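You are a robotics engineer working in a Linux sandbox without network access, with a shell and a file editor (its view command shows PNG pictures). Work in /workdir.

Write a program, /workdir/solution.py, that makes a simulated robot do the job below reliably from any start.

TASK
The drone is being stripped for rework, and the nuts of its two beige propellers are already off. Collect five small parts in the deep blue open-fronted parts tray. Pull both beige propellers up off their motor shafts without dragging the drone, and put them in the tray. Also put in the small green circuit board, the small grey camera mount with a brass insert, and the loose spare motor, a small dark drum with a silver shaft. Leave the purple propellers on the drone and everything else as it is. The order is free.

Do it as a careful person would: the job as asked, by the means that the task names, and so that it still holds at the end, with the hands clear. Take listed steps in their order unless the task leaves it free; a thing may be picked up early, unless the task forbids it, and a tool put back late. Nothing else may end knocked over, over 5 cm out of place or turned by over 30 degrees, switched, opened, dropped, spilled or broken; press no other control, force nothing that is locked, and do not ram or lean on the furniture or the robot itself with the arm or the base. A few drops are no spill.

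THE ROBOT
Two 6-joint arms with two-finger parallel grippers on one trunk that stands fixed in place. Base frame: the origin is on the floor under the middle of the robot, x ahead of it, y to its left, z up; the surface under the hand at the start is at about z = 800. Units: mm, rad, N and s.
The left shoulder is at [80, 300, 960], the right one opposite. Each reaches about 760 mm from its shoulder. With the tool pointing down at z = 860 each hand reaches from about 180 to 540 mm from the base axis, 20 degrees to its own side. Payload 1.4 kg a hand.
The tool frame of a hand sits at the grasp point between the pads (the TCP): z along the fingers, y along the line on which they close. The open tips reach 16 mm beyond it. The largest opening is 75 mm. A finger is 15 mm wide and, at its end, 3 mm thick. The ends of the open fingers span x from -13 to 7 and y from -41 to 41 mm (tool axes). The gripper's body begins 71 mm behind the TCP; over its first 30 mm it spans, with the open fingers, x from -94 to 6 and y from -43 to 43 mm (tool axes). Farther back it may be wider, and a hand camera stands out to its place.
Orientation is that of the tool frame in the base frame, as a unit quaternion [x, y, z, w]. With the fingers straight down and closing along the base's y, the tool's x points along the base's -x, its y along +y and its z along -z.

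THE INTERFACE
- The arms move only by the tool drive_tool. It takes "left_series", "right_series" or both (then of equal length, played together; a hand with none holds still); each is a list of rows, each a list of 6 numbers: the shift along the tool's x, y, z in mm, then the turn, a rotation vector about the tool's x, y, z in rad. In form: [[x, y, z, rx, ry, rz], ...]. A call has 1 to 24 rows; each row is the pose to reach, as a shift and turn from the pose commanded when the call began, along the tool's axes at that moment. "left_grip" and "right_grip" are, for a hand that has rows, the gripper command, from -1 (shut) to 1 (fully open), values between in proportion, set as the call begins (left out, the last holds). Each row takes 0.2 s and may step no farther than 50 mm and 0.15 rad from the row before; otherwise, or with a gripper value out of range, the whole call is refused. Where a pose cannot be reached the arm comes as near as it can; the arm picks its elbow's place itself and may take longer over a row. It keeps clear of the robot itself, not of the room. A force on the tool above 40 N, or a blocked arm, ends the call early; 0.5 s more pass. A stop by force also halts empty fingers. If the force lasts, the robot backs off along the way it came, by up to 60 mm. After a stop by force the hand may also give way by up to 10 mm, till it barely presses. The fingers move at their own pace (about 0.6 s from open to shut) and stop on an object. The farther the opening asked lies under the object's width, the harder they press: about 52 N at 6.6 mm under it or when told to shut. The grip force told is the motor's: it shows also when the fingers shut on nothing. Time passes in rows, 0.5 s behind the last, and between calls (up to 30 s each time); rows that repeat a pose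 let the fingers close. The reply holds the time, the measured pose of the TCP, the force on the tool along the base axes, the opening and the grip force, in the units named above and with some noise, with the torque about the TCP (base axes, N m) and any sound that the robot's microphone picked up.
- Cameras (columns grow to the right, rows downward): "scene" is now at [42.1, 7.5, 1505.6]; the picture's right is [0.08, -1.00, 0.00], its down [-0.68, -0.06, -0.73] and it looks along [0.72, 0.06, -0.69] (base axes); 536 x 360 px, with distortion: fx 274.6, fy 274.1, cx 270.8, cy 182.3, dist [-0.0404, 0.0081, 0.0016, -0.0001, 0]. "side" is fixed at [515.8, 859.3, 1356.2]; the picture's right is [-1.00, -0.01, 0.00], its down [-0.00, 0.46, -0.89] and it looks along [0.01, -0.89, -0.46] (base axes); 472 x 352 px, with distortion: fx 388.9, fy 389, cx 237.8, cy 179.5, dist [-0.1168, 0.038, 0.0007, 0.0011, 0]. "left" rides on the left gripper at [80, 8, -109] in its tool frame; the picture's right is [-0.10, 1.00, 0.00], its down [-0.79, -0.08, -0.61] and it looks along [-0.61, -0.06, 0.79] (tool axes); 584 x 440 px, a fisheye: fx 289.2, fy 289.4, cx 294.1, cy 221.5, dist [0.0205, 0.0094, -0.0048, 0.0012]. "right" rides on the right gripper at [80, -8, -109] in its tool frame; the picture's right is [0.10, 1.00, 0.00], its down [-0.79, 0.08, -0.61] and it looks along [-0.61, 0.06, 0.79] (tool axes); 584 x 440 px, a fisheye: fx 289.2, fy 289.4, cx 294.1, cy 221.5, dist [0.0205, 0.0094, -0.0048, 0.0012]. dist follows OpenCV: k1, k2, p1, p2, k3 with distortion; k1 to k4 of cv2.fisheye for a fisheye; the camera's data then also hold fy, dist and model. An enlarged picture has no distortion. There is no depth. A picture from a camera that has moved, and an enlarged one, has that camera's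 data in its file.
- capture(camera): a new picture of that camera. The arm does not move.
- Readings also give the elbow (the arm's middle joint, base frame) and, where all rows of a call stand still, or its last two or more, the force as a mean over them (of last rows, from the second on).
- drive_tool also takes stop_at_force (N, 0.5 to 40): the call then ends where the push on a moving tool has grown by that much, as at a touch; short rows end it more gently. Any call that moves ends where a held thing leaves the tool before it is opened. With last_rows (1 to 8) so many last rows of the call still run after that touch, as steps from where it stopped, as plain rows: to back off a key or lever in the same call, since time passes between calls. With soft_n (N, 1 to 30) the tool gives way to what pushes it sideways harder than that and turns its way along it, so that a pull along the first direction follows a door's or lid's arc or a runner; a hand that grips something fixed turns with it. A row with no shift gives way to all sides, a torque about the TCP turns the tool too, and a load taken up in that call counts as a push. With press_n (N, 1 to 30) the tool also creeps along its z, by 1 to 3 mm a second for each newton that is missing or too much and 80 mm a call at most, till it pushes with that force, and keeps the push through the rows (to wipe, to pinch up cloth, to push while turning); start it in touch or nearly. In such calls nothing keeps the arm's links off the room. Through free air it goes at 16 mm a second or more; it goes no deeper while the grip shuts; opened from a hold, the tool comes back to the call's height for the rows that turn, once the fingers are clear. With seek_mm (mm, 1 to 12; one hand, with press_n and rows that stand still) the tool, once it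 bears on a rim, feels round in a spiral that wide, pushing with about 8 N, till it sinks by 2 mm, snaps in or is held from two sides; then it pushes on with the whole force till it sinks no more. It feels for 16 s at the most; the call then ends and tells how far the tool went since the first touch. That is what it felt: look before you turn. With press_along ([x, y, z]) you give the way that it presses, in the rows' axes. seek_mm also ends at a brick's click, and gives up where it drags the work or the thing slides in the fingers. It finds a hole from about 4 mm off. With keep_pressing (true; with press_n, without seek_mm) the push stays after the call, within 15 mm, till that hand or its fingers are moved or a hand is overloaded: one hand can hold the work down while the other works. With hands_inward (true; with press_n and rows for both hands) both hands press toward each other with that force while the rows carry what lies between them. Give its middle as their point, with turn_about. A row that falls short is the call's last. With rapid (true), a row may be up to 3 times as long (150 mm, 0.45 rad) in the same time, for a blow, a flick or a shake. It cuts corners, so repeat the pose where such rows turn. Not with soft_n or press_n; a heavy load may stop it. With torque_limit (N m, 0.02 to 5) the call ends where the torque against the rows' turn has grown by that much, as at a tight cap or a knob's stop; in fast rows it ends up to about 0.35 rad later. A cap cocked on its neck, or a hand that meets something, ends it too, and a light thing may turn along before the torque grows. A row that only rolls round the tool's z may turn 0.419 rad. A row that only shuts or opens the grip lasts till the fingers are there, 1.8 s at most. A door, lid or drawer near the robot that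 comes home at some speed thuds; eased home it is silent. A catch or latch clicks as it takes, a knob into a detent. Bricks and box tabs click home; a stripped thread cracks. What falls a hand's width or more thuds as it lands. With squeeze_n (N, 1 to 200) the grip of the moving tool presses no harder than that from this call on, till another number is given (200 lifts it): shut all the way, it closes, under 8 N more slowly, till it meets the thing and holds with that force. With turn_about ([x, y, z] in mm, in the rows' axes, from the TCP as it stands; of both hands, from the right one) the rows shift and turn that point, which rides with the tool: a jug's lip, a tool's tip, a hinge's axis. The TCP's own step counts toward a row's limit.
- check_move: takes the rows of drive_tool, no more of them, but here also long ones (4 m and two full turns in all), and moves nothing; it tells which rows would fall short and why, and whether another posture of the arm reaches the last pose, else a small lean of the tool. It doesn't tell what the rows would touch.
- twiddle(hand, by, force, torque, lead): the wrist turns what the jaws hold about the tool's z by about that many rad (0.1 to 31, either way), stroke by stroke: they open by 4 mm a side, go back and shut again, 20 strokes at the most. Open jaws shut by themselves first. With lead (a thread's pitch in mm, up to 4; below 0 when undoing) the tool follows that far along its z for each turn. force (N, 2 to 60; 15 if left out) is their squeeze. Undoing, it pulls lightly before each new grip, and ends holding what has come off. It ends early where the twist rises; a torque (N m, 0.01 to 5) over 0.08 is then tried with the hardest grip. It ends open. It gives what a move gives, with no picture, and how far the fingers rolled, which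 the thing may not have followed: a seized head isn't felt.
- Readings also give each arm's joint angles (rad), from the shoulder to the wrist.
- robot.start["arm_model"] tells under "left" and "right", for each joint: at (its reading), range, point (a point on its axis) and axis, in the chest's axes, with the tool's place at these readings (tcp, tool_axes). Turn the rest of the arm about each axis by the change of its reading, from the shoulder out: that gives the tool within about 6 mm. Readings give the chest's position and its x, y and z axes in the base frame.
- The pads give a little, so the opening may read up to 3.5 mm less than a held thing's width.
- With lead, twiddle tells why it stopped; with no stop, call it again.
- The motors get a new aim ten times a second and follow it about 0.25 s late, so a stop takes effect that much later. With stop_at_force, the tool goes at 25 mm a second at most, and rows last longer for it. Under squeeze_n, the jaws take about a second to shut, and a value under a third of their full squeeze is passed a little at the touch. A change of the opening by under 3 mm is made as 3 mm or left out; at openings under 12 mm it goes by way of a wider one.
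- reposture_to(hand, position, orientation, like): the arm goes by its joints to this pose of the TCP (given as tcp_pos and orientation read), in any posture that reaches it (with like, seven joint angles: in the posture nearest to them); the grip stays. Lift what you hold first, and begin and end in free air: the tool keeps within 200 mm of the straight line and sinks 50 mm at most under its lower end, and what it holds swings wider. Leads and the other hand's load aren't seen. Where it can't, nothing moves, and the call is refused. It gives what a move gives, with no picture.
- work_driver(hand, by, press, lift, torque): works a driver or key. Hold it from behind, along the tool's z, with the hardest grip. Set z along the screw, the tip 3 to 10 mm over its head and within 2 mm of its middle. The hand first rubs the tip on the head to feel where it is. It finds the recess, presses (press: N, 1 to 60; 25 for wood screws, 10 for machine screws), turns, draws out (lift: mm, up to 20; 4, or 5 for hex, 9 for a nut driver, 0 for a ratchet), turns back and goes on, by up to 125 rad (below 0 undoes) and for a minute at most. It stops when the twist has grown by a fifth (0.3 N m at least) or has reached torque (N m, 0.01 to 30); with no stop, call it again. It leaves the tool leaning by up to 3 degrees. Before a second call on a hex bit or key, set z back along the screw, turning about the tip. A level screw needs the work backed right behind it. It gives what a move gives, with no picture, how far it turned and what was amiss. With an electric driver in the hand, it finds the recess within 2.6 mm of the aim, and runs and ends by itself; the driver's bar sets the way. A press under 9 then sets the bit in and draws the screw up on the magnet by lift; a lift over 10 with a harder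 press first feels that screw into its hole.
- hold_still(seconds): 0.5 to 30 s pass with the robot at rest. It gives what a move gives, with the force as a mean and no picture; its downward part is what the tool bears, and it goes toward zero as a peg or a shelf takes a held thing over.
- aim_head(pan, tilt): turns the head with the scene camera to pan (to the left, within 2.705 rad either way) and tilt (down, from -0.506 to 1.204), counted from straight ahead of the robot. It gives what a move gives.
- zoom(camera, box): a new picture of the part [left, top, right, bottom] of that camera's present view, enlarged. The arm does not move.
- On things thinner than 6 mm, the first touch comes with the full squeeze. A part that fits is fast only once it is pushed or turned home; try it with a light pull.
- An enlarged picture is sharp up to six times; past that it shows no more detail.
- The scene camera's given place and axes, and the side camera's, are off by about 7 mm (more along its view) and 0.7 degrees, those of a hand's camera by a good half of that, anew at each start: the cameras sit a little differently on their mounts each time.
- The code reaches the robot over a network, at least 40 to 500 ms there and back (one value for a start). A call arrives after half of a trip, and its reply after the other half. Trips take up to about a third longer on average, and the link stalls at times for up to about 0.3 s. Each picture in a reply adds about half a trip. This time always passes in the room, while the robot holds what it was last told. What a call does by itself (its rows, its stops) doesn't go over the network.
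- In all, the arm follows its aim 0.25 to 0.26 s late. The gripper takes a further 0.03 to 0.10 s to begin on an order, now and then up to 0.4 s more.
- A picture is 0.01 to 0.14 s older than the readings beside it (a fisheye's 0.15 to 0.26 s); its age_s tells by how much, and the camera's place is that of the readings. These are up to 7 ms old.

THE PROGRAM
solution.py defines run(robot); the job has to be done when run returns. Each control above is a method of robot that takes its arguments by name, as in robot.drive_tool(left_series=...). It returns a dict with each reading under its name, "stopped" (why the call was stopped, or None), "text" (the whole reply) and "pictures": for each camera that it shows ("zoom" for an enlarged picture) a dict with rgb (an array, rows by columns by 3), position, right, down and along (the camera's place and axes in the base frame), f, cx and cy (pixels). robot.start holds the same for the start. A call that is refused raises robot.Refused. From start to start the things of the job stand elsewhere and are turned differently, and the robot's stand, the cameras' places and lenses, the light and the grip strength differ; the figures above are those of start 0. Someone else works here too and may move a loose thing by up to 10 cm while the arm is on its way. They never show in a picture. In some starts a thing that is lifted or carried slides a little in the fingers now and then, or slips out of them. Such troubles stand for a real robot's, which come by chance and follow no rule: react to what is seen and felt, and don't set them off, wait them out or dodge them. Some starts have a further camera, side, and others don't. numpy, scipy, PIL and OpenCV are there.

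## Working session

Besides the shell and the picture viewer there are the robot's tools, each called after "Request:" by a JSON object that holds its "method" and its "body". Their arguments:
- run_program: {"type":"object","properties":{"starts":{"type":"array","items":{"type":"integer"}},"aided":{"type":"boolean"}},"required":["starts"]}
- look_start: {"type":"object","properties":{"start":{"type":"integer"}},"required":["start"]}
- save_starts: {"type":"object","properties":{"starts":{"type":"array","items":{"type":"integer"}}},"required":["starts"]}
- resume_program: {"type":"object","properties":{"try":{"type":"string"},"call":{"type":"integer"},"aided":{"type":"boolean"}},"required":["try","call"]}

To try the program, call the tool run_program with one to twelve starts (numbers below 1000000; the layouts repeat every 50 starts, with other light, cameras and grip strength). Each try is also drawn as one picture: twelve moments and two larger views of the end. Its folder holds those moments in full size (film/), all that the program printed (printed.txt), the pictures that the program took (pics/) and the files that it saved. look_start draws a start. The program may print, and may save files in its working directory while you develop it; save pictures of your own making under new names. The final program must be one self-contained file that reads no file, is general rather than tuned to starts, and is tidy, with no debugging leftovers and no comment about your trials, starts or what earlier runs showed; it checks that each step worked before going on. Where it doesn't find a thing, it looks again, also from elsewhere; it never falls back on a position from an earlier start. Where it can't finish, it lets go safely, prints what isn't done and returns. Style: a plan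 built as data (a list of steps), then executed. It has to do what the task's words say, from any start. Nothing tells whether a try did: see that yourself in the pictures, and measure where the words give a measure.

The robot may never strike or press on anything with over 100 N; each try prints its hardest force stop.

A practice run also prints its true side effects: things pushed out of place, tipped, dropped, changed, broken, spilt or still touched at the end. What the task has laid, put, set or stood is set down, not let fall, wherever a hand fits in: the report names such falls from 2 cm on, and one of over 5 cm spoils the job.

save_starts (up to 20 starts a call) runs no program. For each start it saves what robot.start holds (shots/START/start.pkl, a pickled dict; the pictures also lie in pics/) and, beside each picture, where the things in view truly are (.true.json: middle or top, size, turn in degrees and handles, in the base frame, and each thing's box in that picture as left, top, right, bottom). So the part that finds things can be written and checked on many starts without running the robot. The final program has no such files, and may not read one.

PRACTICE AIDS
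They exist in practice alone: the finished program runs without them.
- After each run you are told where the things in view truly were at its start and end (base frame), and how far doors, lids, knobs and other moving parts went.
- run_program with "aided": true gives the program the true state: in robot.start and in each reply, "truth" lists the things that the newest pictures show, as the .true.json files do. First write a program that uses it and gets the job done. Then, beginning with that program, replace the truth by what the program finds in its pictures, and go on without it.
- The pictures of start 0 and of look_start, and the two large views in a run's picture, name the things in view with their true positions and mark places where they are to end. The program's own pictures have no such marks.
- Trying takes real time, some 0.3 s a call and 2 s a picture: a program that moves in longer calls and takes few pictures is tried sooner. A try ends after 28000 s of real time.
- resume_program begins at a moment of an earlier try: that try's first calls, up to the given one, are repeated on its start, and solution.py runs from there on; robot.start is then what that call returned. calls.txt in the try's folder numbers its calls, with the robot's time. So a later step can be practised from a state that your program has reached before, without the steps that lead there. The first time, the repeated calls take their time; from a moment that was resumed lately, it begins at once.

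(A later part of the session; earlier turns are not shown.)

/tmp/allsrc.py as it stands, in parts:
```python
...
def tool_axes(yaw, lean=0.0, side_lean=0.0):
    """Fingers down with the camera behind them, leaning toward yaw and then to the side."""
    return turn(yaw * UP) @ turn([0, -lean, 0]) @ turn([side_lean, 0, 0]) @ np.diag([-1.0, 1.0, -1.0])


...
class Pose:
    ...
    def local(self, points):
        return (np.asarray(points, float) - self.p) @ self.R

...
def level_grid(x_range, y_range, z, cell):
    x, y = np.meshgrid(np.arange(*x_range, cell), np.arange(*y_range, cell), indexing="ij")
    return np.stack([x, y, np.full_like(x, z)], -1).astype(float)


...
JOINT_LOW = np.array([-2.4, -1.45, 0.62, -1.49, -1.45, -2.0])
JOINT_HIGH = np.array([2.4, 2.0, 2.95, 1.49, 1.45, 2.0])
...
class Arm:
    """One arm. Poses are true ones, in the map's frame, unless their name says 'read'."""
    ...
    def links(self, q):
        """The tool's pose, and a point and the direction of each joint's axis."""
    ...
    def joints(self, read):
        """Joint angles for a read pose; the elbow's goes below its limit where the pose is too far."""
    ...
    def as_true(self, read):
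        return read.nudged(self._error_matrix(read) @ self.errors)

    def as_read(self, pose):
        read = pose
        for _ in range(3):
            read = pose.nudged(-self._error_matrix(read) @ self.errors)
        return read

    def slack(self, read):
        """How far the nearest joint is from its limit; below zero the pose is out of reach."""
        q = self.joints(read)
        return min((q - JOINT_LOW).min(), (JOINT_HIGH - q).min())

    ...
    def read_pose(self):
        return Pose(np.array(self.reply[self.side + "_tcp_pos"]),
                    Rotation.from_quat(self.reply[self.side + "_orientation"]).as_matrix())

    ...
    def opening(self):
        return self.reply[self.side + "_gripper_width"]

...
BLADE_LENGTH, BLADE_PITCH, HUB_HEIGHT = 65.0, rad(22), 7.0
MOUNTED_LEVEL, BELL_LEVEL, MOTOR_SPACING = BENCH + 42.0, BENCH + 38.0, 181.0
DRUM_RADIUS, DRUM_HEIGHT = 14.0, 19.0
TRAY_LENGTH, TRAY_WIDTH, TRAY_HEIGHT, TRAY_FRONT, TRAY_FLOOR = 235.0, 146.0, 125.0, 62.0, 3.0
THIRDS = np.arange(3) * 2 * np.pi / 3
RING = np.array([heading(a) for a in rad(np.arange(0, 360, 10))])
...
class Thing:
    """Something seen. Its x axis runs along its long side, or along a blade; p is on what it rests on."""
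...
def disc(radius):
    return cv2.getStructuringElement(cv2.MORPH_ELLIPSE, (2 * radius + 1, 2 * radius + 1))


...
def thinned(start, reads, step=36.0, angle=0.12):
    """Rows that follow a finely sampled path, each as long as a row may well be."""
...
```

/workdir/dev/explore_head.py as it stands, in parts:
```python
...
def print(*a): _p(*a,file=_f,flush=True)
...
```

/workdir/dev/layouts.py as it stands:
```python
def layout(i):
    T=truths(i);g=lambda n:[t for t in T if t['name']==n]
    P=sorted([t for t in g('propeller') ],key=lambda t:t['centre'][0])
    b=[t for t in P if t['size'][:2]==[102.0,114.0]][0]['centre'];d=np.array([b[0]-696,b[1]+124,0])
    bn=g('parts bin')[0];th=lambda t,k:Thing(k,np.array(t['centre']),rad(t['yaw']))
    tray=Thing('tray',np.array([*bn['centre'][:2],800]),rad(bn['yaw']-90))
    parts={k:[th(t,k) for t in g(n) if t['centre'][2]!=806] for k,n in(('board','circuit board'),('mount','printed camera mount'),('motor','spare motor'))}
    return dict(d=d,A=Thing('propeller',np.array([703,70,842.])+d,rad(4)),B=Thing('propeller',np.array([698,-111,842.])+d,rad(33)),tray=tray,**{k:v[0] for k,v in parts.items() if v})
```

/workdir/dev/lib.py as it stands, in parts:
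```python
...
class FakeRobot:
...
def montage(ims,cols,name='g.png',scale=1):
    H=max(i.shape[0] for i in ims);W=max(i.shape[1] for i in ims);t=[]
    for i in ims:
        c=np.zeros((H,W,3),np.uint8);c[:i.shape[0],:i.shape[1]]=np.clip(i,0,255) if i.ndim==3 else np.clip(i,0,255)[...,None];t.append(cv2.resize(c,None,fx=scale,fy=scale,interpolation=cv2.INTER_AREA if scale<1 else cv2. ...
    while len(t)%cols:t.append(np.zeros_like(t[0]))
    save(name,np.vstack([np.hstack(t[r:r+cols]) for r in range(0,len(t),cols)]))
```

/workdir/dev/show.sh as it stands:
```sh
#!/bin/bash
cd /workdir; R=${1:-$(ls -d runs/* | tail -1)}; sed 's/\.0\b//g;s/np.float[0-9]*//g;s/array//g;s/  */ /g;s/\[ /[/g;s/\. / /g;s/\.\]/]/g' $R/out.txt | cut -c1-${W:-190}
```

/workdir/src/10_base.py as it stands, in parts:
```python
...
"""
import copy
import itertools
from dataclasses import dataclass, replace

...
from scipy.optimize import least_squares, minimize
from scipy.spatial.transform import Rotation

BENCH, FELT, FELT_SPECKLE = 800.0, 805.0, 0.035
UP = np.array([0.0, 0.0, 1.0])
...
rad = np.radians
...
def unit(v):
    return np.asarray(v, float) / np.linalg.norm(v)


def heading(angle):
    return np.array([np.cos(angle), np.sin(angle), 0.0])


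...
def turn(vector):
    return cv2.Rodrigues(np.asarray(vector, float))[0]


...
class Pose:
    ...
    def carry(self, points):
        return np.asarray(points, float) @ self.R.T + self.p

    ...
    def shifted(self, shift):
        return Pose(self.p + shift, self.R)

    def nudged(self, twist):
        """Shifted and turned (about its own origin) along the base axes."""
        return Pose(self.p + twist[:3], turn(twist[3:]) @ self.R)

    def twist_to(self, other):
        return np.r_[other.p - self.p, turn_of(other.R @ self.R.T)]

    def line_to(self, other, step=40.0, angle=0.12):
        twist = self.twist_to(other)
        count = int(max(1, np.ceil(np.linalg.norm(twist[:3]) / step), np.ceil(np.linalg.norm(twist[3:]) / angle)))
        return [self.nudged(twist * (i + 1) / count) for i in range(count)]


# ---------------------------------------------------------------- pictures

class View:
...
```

```bash
cd /workdir && cat > src/40_room.py <<'E'


# ---------------------------------------------------------------- keeping clear of things

def spaced(low, high, gap=14.0):
    return np.linspace(low, high, int(np.ceil((high - low) / gap)) + 1)


@functools.lru_cache(maxsize=None)
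def hand_shape(opening, sign):
    """Balls (x, y, z, radius) in the tool's frame: the fingers' ends, and the rest of the hand."""
    sections = ((16, -5, 2), (8, -13, 3.5), (0, -20, 5), (-12, -31, 7.5),
                (-28, -45, 14), (-42, -62, 20), (-55, -97, 28), (-71, -97, 32))
    fingers = np.array([(x, side * (opening / 2 + out), z, 0.0) for z, back, thick in sections for side in (-1, 1)
                        for x in spaced(back, 7) for out in (0, thick)])
    body = [(x, y, z, 0) for z in (-75, -95) for x in spaced(-97, 7) for y in spaced(-45, 45) if abs(y) == 45 or x in (-97, 7)]
    body += [(-85, y, -102, 12) for y in (-10, 10)] + [(-44, 0, z, 30) for z in (-115, -145)]
    body += [(x, 0.1 * sign * x, -122, 9) for x in range(-6, 80, 12)] + [(85, 8 * sign, -117, 19)]
    ends = fingers[:, 2] > -20
    return fingers[ends], np.vstack([fingers[~ends], body])


def carried(pose, balls):
    return np.c_[pose.carry(balls[:, :3]), balls[:, 3]]


def arm_shape(arm, read):
    """Balls round the forearm and the wrist, in the base frame."""
    q = arm.joints(read)
    _, points, axes = arm.links(q)
    crook = points[2] + turn(q[0] * UP) @ turn([0, q[1] + q[2], 0]) @ [-60, 0, 0]
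    centres = np.vstack([np.linspace(crook, points[3], 8), points[4], points[4] - 60 * axes[4]])
    return np.c_[centres, np.full(len(centres), 40.0)]


def whole_arm(arm):
    hand = np.vstack(hand_shape(round(arm.opening()), arm.sign))
    return np.vstack([carried(arm.pose(), hand), arm_shape(arm, arm.read_pose())])


def box(frame, x_range, y_range, top):
    """An upright box, given along a thing's axes."""
    middle = frame.pose.carry([np.mean(x_range), np.mean(y_range), 0])
    return [middle[0], middle[1], frame.yaw, np.ptp(x_range) / 2, np.ptp(y_range) / 2, top]


def tray_boxes(tray):
    x, y, rim = TRAY_LENGTH / 2, TRAY_WIDTH / 2, BENCH + TRAY_HEIGHT
    sides = [box(tray, along, np.multiply(across, side), rim) for side in (-1, 1)
             for along, across in (((-x, x), (y - 3, y + 2)), ((x - 5, x), (y - 11, y)))]
    return sides + [box(tray, (-x, 20 - x), (-y, y), rim), box(tray, (x - 10, x), (-y, y), BENCH + TRAY_FRONT + 3)]


def drone_boxes(drone):
    """The drone, its mat and the cluttered back of the bench; the origin is midway between the front motors."""
    motors = [box(drone, (-14, 14), (y - 14, y + 14), BENCH + 54) for y in (-MOTOR_SPACING / 2, MOTOR_SPACING / 2)]
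    return motors + [box(drone, x, y, BENCH + top) for x, y, top in (
        ((-90, 400), (-900, 900), 12), ((-28, 200), (-115, 115), 26), ((-15, 200), (-20, 20), 60),
        ((10, 200), (-25, 25), 102), ((70, 210), (-160, 160), 58), ((-10, 400), (240, 900), 85),
        ((-90, 400), (440, 900), 50), ((-90, 400), (-900, -320), 85))]


class Room:
    """Upright boxes, and the balls of the other arm, that an arm keeps clear of."""

    def __init__(self, boxes=(), balls=None):
        self.boxes = np.array([[0, 0, 0, 185, 420, BENCH + 100]] + list(boxes), float)
        self.balls = balls

    def gaps(self, balls):
        x, y, yaw, half_x, half_y, top = self.boxes.T[:, :, None]
        dx, dy = balls[:, 0] - x, balls[:, 1] - y
        out = np.array([abs(dx * np.cos(yaw) + dy * np.sin(yaw)) - half_x,
                        abs(dy * np.cos(yaw) - dx * np.sin(yaw)) - half_y, balls[:, 2] - top])
        gaps = (np.linalg.norm(np.maximum(out, 0), axis=0) + np.minimum(out.max(0), 0)).min(0)
        if self.balls is not None:
            gaps = np.minimum(gaps, (cdist(balls[:, :3], self.balls[:, :3]) - self.balls[:, 3]).min(1))
        return gaps - balls[:, 3]

    def clearance(self, arm, read, opening, load=None):
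        """Room round the whole arm. Only the fingers' ends and the load may touch the bench."""
        pose = arm.as_true(read)
        ends, rest = hand_shape(round(opening), arm.sign)
        low = carried(pose, ends if load is None else np.vstack([ends, load]))
        high = np.vstack([carried(pose, rest), arm_shape(arm, read)])
        return min(self.gaps(np.vstack([low, high])).min(), (high[:, 2] - high[:, 3]).min() - BENCH)


def reachable(arm, pose, most=rad(30)):
    """The read pose for this pose, leaned outward as little as brings it within reach; or None."""
    axis = np.cross(unit((pose.p - arm.root) * [1, 1, 0]), UP)
    read = arm.as_read(pose)
    for lean in np.arange(0, most + 1e-6, rad(1.5)):
        leaned = read.nudged(np.r_[0, 0, 0, axis * lean])
        if arm.slack(leaned) > 0:
            return leaned
    return None


def free_way(arm, goal, room, opening, load=None):
    """Read poses from here to the goal, arched over whatever is in the way; or None."""
    start, end = np.clip(arm.joints(arm.commanded), JOINT_LOW, JOINT_HIGH), arm.joints(goal)
    ends = hand_shape(round(opening), arm.sign)[0]
    low = ends if load is None else np.vstack([ends, load])

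    def clearance(read):
        return min(room.clearance(arm, read, opening, load), arm.as_true(read).carry(low[:, :3])[:, 2].min() - BENCH)

    t = np.linspace(0, 1, 41)
    wanted = np.minimum(30, np.minimum(clearance(arm.commanded) - 4 + 80 * t, clearance(goal) - 4 + 80 * (1 - t)))
    for arch, wait in itertools.product((0, 0.1, 0.2, 0.32, 0.45, 0.6), (0, 0.2)):
        progress = np.clip((t - wait) / (1 - 2 * wait), 0, 1)
        path = start + (end - start) * progress[:, None]
        path[:, 1] -= arch * np.minimum(1, 5 * np.minimum(t, 1 - t))
        reads = [arm.links(q)[0] for q in path]
        if all(clearance(read) >= least for read, least in zip(reads[1:], wanted[1:])):
            return thinned(arm.commanded, reads)
    return None
E
python3 - <<'E'
import re
p='/workdir/src/10_base.py';s=open(p).read()
s=s.replace("import copy\nimport itertools","import copy\nimport functools\nimport itertools").replace("from scipy.spatial.transform","from scipy.spatial.distance import cdist\nfrom scipy.spatial.transform")
s=s.replace('''# ---------------------------------------------------------------- pictures
''','''def thinned(start, poses, step=36.0, angle=0.12):
    """Rows that follow a path, each as long as a row may well be."""
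    fine = [pose for a, b in zip([start] + poses, poses) for pose in a.line_to(b, step / 5, angle / 5)]
    rows = [start]
    for pose, following in zip(fine, fine[1:]):
        twist = rows[-1].twist_to(following)
        if np.linalg.norm(twist[:3]) > step or np.linalg.norm(twist[3:]) > angle:
            rows.append(pose)
    return rows[1:] + [fine[-1]]


# ---------------------------------------------------------------- pictures
''')
open(p,'w').write(s)
E
cat > dev/t13.py <<'E'
exec(open('/workdir/dev/lib.py').read());exec(open('/workdir/dev/layouts.py').read())
def face(prop,h,b,psi,s,r=42,al=rad(22)):
    cd=-heading(b+h*np.pi/2)*np.cos(al)-UP*np.sin(al);n=np.cross(cd,heading(b))
    z=np.cos(psi)*cd-np.sin(psi)*heading(b);y=s*n;R=np.array([np.cross(y,z),y,z]).T
    return Pose(prop.p+heading(b)*r+UP*1.5-R@[-1,0,4],R)
for i in (1,6,16,26,4,7,9,12,0,11,23):
    Lo=layout(i);R=FakeRobot(i);t=Lo['tray'];a=Arm(R,'left')
    room=Room(tray_boxes(t));res=[]
    for bs,al in((Lo['A'].yaw+THIRDS,22),(Lo['A'].yaw+THIRDS,32),(rad(np.arange(40,150,10)),22)):
        best=(-99,)
        for b in bs:
            for psi in rad(np.arange(-37.5,61,7.5)):
                for s in(1,-1):
                    G=face(Lo['A'],1,b,psi,s,al=rad(al))
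                    if a.slack(G)<.05: continue
                    c=room.clearance(a,G,20)
                    if c>best[0]: best=(round(c),*np.degrees([b,psi]).round(),s,round(a.joints(G)[2],2),round(room.clearance(a,G.shifted(-25*G.R[:,2]),20)))
        res.append(np.array(best))
    print(i,Lo['d'][:2],t.p[:2],*res)
E
python3 dev/t13.py
```

```text
1 [  0. -50.] [452. 189.] [ -4. 124.  22.   1.   1.   1.] [ 28.  124.   22.    1.    0.8  12. ] [ 12.  140.   30.    1.    0.7   7. ]
6 [  0. -50.] [436. 207.] [  7.  124.   38.    1.    1.3 -16. ] [ 10.  124.   38.    1.    1.3 -12. ] [ 26.   90.  -30.   -1.    0.9  24. ]
16 [ -50. -150.] [400. 147.] [ 10.  124.   30.    1.    0.9   4. ] [ 16.  124.   30.    1.    0.8   3. ] [ 23.  130.   30.    1.    0.7  13. ]
26 [  0. -50.] [433. 218.] [  0. 124.  22.   1.   1.  -5.] [ 10.  124.   38.    1.    1.3 -10. ] [ 24.   90.  -30.   -1.    0.9  34. ]
4 [ -50. -150.] [389. 206.] [ 26.  124.   30.    1.    0.9  34. ] [ 36.  124.   30.    1.    0.8  47. ] [30.  90.   0.  -1.   1.3 40. ]
7 [0. 0.] [448. 274.] [ 30.  124.    7.    1.    0.7  39. ] [ 38.  124.   15.    1.    0.9  47. ] [ 30.  110.    0.   -1.    1.4  40. ]
9 [-50. -50.] [398. 241.] [ 30.  124.    7.    1.    0.8  39. ] [ 38. 124.  15.   1.   1.  51.] [ 30. 110.   0.   1.   1.  40.]
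12 [-100. -100.] [368. 205.] [ 30.  124.    7.    1.    0.8  39. ] [ 37.    4.  -22.   -1.    0.8  47. ] [30.  90.   7.   1.   1.6 15. ]
0 [0. 0.] [478. 302.] [ 22.  124.    7.    1.    0.7  28. ] [ 21.  124.   38.    1.    1.4  -2. ] [30.  90.   0.   1.   1.3 20. ]
11 [ 50. -50.] [481. 271.] [ 26.  124.   30.    1.    0.7  34. ] [ 33.  124.   38.    1.    0.8  44. ] [ 30.  110.    0.   -1.    0.9  40. ]
23 [   0. -100.] [512. 266.] [ 26.  124.   30.    1.    0.9  34. ] [ 36.  124.   30.    1.    0.8  47. ] [ 30.  100.    0.   -1.    1.2  40. ]
```

```bash
cd /workdir && grep -l pop runs/*/out.txt; for r in $(grep -l pop runs/*/out.txt); do echo $r; W=175 dev/show.sh $(dirname $r) | grep -B7 -A3 pop; done
```

```text
runs/007_start0/out.txt
runs/009_start0/out.txt
runs/011_start0/out.txt
runs/007_start0/out.txt
[68] slack 0.2576869478326534 [-0.4 1.2 0.7 0.5 -0 0.8]
[71] fix [-2.9 1.8 5.2 -0.5 -0.4 0 ]
[75] fix [-0.5 4.6 -4.2 0.1 0.3 -0.1]
[81] settle 0.5629017977866493
[82] fix [2 0.6 0.3 1.3 1.1 0.5]
[84] settle 0.7097683939661663
[93] settle 2.0486866024902093 [-1.8 1.4 -1.7] [([716, 68, 842], -90, 0), ([684, -112, 842], -166, 0), ([769, -22, 853], 117, 0), ([847, 74, 842], -90, 0)]
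[97] TEXT heard: pop
[97] closed 3.8 13.7 [0.4 -0.5 8.7] [-7.3 2.3 -1.6] [([716, 66, 842], -91, 11), ([685, -114, 843], -165, 0), ([769, -23, 853], 117, 0), ([847, 74, 842], -90, 0)]
[101] lift 1 [-0.2 -0.1 0.8] [-8.7 3.8 -0.9] 3.8 [([716, 66, 843], -91, 11), ([685, -114, 844], -165, 1), ([769, -23, 854], 117, 1), ([847, 74, 842], -90, 1)]
[102] lift 2 [-0.7 0.1 3.6] [-8.2 3.5 -1.2] 3.8 [([715, 66, 845], -91, 12), ([686, -114, 846], -165, 2), ([769, -23, 855], 117, 2), ([847, 74, 842], -89, 2)]
runs/009_start0/out.txt
[40] lift 2 [0.4 -0.1 0.8] [-3 -0.7 1 ] 1.7 [(703, -125, 842, -100, 0), (775, -20, 853, 119, 0)]
[41] lift 3 [0.3 -0 1 ] [-1.8 -0.7 0.3] 1.7 [(703, -125, 842, -100, 0), (775, -20, 853, 119, 0)]
[42] lift 4 [0.3 -0 1.3] [1.8 1.2 -1.7] 1.7 [(703, -125, 842, -100, 0), (775, -20, 853, 119, 0)]
[43] lift 5 [-0.1 0.1 1.5] [1 0.8 -1.6] 1.7 [(703, -125, 842, -100, 0), (774, -20, 853, 118, 0)]
[44] lift 6 [-0.9 0.5 1.7] [4.5 1.1 -2.3] 1.7 [(702, -124, 842, -100, 0), (774, -20, 853, 118, 0)]
[45] lift 7 [-1.7 0.8 1.7] [5.2 0.8 -3.4] 1.7 [(701, -124, 842, -99, 0), (773, -20, 853, 118, 0)]
[46] lift 8 [-2.5 1.2 1.8] [4.3 0.9 -3.3] 1.7 [(700, -123, 842, -99, 0), (773, -20, 853, 118, 0)]
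[50] TEXT heard: pop
[50] up 1.7 [(642, -140, 908, -101, 4), (739, -36, 854, 110, 0)]
[51] Traceback (most recent call last):
 File "solution.py", line 690, in run
runs/011_start0/out.txt
[44] rock 7 [-3.2 0.6 5.6] [0.2 -21.8 0.7] [-10.7 -3.8 8.5] [3.8 10.5 5 ] 0.9 [(691, -124, 846, -96, 22), (751, -18, 882, 118, 21)]
[45] TEXT the right forearm leant on something, up to 21 N
[45] rock 8 [-0.3 1.4 11.3] [-0.7 -23.8 0.9] [-13.6 -4.8 12.3] [1.7 1.9 1.1] 0.9 [(694, -122, 851, -96, 24), (750, -14, 888, 119, 24)]
[46] TEXT the right forearm leant on something, up to 35 N
[46] rock 9 [4.3 3.2 22.4] [-1.8 -26.5 1 ] [-15.4 -5.4 18.1] [-1.3 3 -0.2] 0.6 [(698, -121, 863, -96, 28), (748, -9, 896, 121, 27)]
[47] STOPPED stopped in row 1 (right hand): the arm was blocked (forearm on something outside); the commanded pose is now the measured one
[47] TEXT the right forearm leant on something, up to 39 N
[47] TEXT heard: pop
[47] TEXT hardest press of base, trunk or arm so far: 34 N
[47] TEXT stops so far: 1
[47] TEXT stopped in row 1 (right hand): the arm was blocked (forearm on something outside); the commanded pose is now the measured one
```

```bash
cd /workdir && cat > src/50_grasp.py <<'E'


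# ---------------------------------------------------------------- choosing grips and places

@dataclass
class Part:
    """A kind of part: how it is found, its shape as points, and its grips as (point, heading, width)."""
    find: object
    period: float
    shape: np.ndarray
    grips: list
    grip_height: float


def slab(length, width, low, high):
    return np.array([(x, y, z) for x in spaced(-length / 2, length / 2, 8) for y in spaced(-width / 2, width / 2, 8)
                     for z in (low, high)])


def drum(radius, low, high):
    return np.vstack([r * RING[::3] + z * UP for r in (radius / 2, radius) for z in (low, high)])


QUARTERS, CENTRE = np.arange(4) * np.pi / 2, np.zeros(3)
BLADES = np.vstack([(slab(56, 12, 1.5, 5.5) + [37, 0, 0]) @ turn(a * UP).T for a in THIRDS])
PARTS = {
    "board": Part(find_boards, np.pi / 2, slab(36, 36, 0, 3), [(CENTRE, a, 36.0) for a in QUARTERS], 3.0),
    "mount": Part(find_mounts, np.pi, np.vstack([slab(44, 32, 0, 4), drum(6, 4, 20)]),
                  [(CENTRE, a, width) for a, width in zip(QUARTERS, (32.0, 44.0) * 2)], 4.0),
    "motor": Part(find_motors, 1e-9, np.vstack([drum(DRUM_RADIUS, 0, DRUM_HEIGHT), drum(2.5, DRUM_HEIGHT, 33)]),
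                  [(CENTRE, a, 28.0) for a in rad(np.arange(0, 360, 15))], DRUM_HEIGHT),
    "propeller": Part(find_propellers, 2 * np.pi / 3, np.vstack([drum(6.5, 0, HUB_HEIGHT), BLADES]),
                      [(17 * heading(a), a + half, 7.0) for a in THIRDS for half in (0, np.pi)], 5.0),
}
PAD = np.array([(x, 0.0, z) for z in np.arange(16.0, -8, -1) for x in np.arange(z - 21, 7.1)])
HOVER = 90.0


@dataclass
class Grip:
    """The hand's pose on a thing, the thing's width there, and the opening to come and go with."""
    pose: Pose
    width: float
    opening: float
    score: float


def as_balls(points):
    return np.c_[points, np.zeros(len(points))]


def load_of(thing, pose):
    """A thing's shape in the frame of a hand that takes it at this pose."""
    return as_balls(pose.local(thing.pose.carry(PARTS[thing.kind].shape)))


def outline_box(thing):
    shape = PARTS[thing.kind].shape
    low, high = shape.min(0), shape.max(0)
    return box(thing, (low[0], high[0]), (low[1], high[1]), thing.p[2] + high[2])


def column(arm, pose, heights):
    """Read poses straight above a pose, leaned where the reach asks for it; or None."""
    reads = [reachable(arm, pose.shifted(UP * height)) for height in heights]
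    return None if any(read is None for read in reads) else reads


def top_grip(arm, thing, room):
    """The best grip from above with the fingertips on the bench; or None."""
    part, best = PARTS[thing.kind], None
    for (point, angle, width), lean in itertools.product(part.grips, rad(np.arange(-14, 43, 7))):
        R = tool_axes(thing.yaw + angle, lean)
        pad = PAD @ R.T
        tip = pad[:, 2].min()
        middle = pad[pad[:, 2] < tip + part.grip_height].mean(0)
        pose = Pose(thing.pose.carry(point) - [middle[0], middle[1], tip], R)
        slack = arm.slack(arm.as_read(pose))
        reads = column(arm, pose, (0, 30, 60, HOVER)) if slack > 0.1 else None
        for spare in (30, 18) if reads else ():
            gap = min(room.clearance(arm, read, width + spare) for read in reads)
            score = min(gap, 16) + spare / 6 - 20 * abs(lean) + 20 * min(slack, 0.4) - width / 6
            if gap > 3 and (best is None or score > best.score):
                best = Grip(pose, width, width + spare, score)
    return best


def blade_grip(arm, propeller, room):
    """The best grip on a mounted propeller by the two faces of a blade, coming from its high edge; or None."""
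    best, opening = None, 20.0
    for angle, steeper, sweep, flip in itertools.product(
            propeller.yaw + THIRDS, rad([0, 6, 12]), rad(np.arange(-37.5, 46, 7.5)), (1, -1)):
        blade, pitch = heading(angle), BLADE_PITCH + steeper
        chord = -heading(angle + arm.sign * np.pi / 2) * np.cos(pitch) - UP * np.sin(pitch)
        y, z = flip * np.cross(chord, blade), np.cos(sweep) * chord - np.sin(sweep) * blade
        R = np.array([np.cross(y, z), y, z]).T
        pose = Pose(propeller.p + 42 * blade + UP * (HUB_HEIGHT / 2 + 1.5) - R @ [-1, 0, 4], R)
        reads = [arm.as_read(pose.shifted(shift)) for shift in (0, -25 * z, 30 * UP)]
        slack = min(map(arm.slack, reads))
        if slack > 0.02:
            gap = min(room.clearance(arm, read, opening) for read in reads)
            score = min(gap, 15) - 6 * abs(sweep) - 40 * steeper + 20 * min(slack, 0.2)
            if gap > 0 and (best is None or score > best.score):
                best = Grip(pose, 1.0, opening, score)
    return best


class Heap:
    """The heights of what lies in the tray, over the tray's own x and y."""

    CELL = 2.0

    def __init__(self):
        self.heights = np.full((161, 161), TRAY_FLOOR, np.float32)

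    def _cells(self, points):
        cells = np.clip(np.round(points[..., :2] / self.CELL).astype(int) + 80, 0, 160)
        return cells[..., 0], cells[..., 1]

    def under(self, points):
        return self.heights[self._cells(points)]

    def add(self, points):
        tops = np.zeros_like(self.heights)
        np.maximum.at(tops, self._cells(points), points[:, 2])
        self.heights = np.maximum(self.heights, cv2.dilate(tops, disc(3)))


def tray_place(arm, load, level, opening, tray, heap, room, outward):
    """Where in the tray to let a load go, as the hand's pose in the tray's frame; or None.

    level is the load's own up in the hand's frame; outward rates places away from the tray's front half.
    """
    spots = level_grid((-96, 97), (-48, 49), 0, 8.0).reshape(-1, 1, 3)
    walls = Room(tray_boxes(Thing("tray", UP * BENCH)))
    walls.boxes = walls.boxes[1:]
    ends, rest = hand_shape(round(opening), arm.sign)
    balls, options = np.vstack([load, ends, rest]), []
    for half, yaw, lean, side in itertools.product((0, np.pi), rad([-14, 0, 14]), rad([-24, -12, 0, 12, 24]), rad([-14, 0, 14])):
        R = tool_axes(half + yaw, lean, side)
        points = balls[:, :3] @ R.T + spots
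        low = points[:, :len(load) + len(ends)]
        lift = (heap.under(low) - low[..., 2]).max(1)
        points[..., 2] += lift[:, None]
        fall = points[:, :len(load), 2].mean(1) - TRAY_FLOOR - np.mean((load[:, :3] @ level) - (load[:, :3] @ level).min())
        flat = np.c_[points.reshape(-1, 3) + UP * BENCH, np.tile(balls[:, 3], len(spots))]
        gap = walls.gaps(flat).reshape(len(spots), -1).min(1)
        middle = points[:, :len(load)].mean(1)
        score = np.minimum(gap, 13) - 0.35 * fall - 4 * abs(side) + outward(middle)
        options += [(score[i], gap[i], Pose(spots[i, 0] + UP * lift[i], R)) for i in np.flatnonzero(gap > 6)]
    for _, gap, place in sorted(options, key=lambda option: -option[0]):
        pose = tray.pose @ place
        reads = column(arm, pose, np.arange(0, TRAY_HEIGHT + 30, 12)) if arm.slack(arm.as_read(pose)) > 0.05 else None
        if reads and all(room.clearance(arm, read, opening, load) > min(gap, 13) - 3 for read in reads):
            return place
    return None
E
cat > dev/t19.py <<'E'
exec(open('/workdir/dev/lib.py').read());exec(open('/workdir/dev/layouts.py').read())
ims=[]
for i in map(int,sys.argv[1:]):
    Lo=layout(i);R=FakeRobot(i);t=Lo['tray'];a=Arm(R,'left');b=Arm(R,'right')
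    drone=Thing('drone',(Lo['A'].p+Lo['B'].p)/2,rad(-1.6));heap=Heap()
    parts={k:replace(Lo[k],p=np.r_[Lo[k].p[:2],800]) for k in('motor','mount','board') if k in Lo}
    im=np.full((170,260,3),255,np.uint8);cv2.rectangle(im,(13,12),(247,158),(0,0,0));out=[];t0=time.time()
    for k,col in zip(['motor','mount','board','propeller','propeller'],[(0,0,0),(128,128,128),(0,160,0),(255,128,0),(255,0,0)]):
        th=parts.pop(k,None) or Thing(k,np.array([430,t.p[1]-230 if t.p[1]>240 else 450,800.]),.3*len(out))
        room=Room(tray_boxes(t)+drone_boxes(drone)+[outline_box(p) for p in parts.values()])
        g=top_grip(a,th,room)
        if g is None:
            gr=top_grip(b,th,room);out.append(f'{k[:3]}:RIGHT {gr and round(gr.score)}');th.p=np.array([430,t.p[1]-230 if t.p[1]>240 else 450,800.]);g=top_grip(a,th,room)
            if g is None: out.append('none');continue
        load=load_of(th,g.pose);lev=g.pose.R.T@UP
        pl=tray_place(a,load,lev,g.width+12,t,heap,room,(lambda m:0.06*np.hypot(m[:,0]-40,1.5*m[:,1])) if k in('motor','mount') else (lambda m:0))
        if pl is None: out.append(k[:3]+':NOPLACE');continue
        pts=pl.carry(load[:,:3]);heap.add(pts)
        for p in pts: cv2.circle(im,(int(130+p[0]),int(85-p[1])),2,col,-1)
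        out.append('%s:l%d t%d z%d c%d'%(k[:3],np.degrees(np.arccos(-g.pose.R[2,2])),np.degrees(np.arccos(min(1,(pl.R@lev)[2]))),pts[:,2].min()-3,room.clearance(a,t.pose@pl,g.width+12,load)))
    cv2.putText(im,str(i),(0,10),0,.4,(0,0,255));ims.append(im);print(i,' | '.join(out),'%.0fs'%(time.time()-t0),flush=True)
montage(ims,5)
E
python3 dev/t19.py 0 1 2 3 4 5 6 7 8 9 10 11 12 13 14
```

```text
0 mot:l42 t54 z0 c13 | mou:l0 t0 z0 c13 | boa:l0 t0 z0 c13 | pro:l0 t0 z3 c10 | pro:l0 t11 z3 c10 15s
1 mot:l27 t27 z0 c14 | mou:l14 t10 z0 c9 | boa:l0 t0 z0 c13 | pro:l0 t0 z3 c10 | pro:l0 t11 z3 c10 18s
2 mot:l7 t4 z0 c10 | mou:l14 t13 z1 c15 | boa:l14 t1 z0 c13 | pro:l0 t0 z4 c9 | pro:l0 t0 z12 c10 17s
3 mot:l0 t12 z0 c10 | mou:l7 t4 z0 c14 | boa:l14 t14 z0 c13 | pro:l0 t0 z10 c10 | pro:l0 t0 z17 c10 14s
4 mot:l0 t11 z0 c11 | mou:l42 t54 z0 c15 | boa:l14 t1 z0 c6 | pro:l0 t0 z4 c10 | pro:l0 t11 z4 c10 17s
5 mot:l0 t11 z0 c10 | mou:RIGHT 19 | mou:l0 t11 z0 c9 | boa:l14 t14 z3 c9 | pro:l0 t0 z15 c10 | pro:l0 t11 z16 c10 15s
6 mot:l0 t0 z0 c17 | mou:l27 t3 z0 c14 | boa:l14 t10 z3 c13 | pro:l0 t24 z0 c10 | pro:l0 t24 z8 c11 16s
7 mot:l21 t8 z0 c14 | mou:l42 t18 z0 c15 | boa:l7 t31 z8 c13 | pro:l0 t24 z7 c11 | pro:l0 t12 z22 c10 16s
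8 mot:l35 t46 z0 c14 | mou:l0 t0 z0 c9 | boa:l35 t10 z0 c13 | pro:l0 t0 z8 c10 | pro:l0 t0 z13 c10 15s
9 mot:l14 t1 z0 c16 | mou:l0 t24 z0 c9 | boa:l0 t0 z0 c13 | pro:l0 t24 z0 c10 | pro:l0 t12 z17 c10 17s
10 mot:l0 t18 z1 c12 | mou:l42 t18 z0 c9 | boa:l7 t4 z0 c13 | pro:l0 t0 z4 c10 | pro:l0 t0 z11 c10 16s
11 mot:l27 t27 z0 c14 | mou:l14 t25 z0 c9 | boa:l0 t0 z0 c6 | pro:l0 t0 z3 c10 | pro:l0 t0 z10 c7 18s
12 mot:l0 t18 z1 c12 | mou:l21 t8 z0 c14 | boa:l7 t7 z0 c13 | pro:l0 t11 z5 c10 | pro:l0 t11 z14 c10 16s
13 mot:l0 t0 z0 c17 | mou:l21 t3 z0 c13 | boa:l0 t11 z0 c13 | pro:l0 t0 z21 c10 | pro:l0 t0 z28 c10 14s
14 mot:l0 t11 z0 c10 | mou:l7 t4 z0 c14 | boa:l27 t3 z0 c13 | pro:l0 t0 z4 c10 | pro:l0 t0 z11 c10 14s
```

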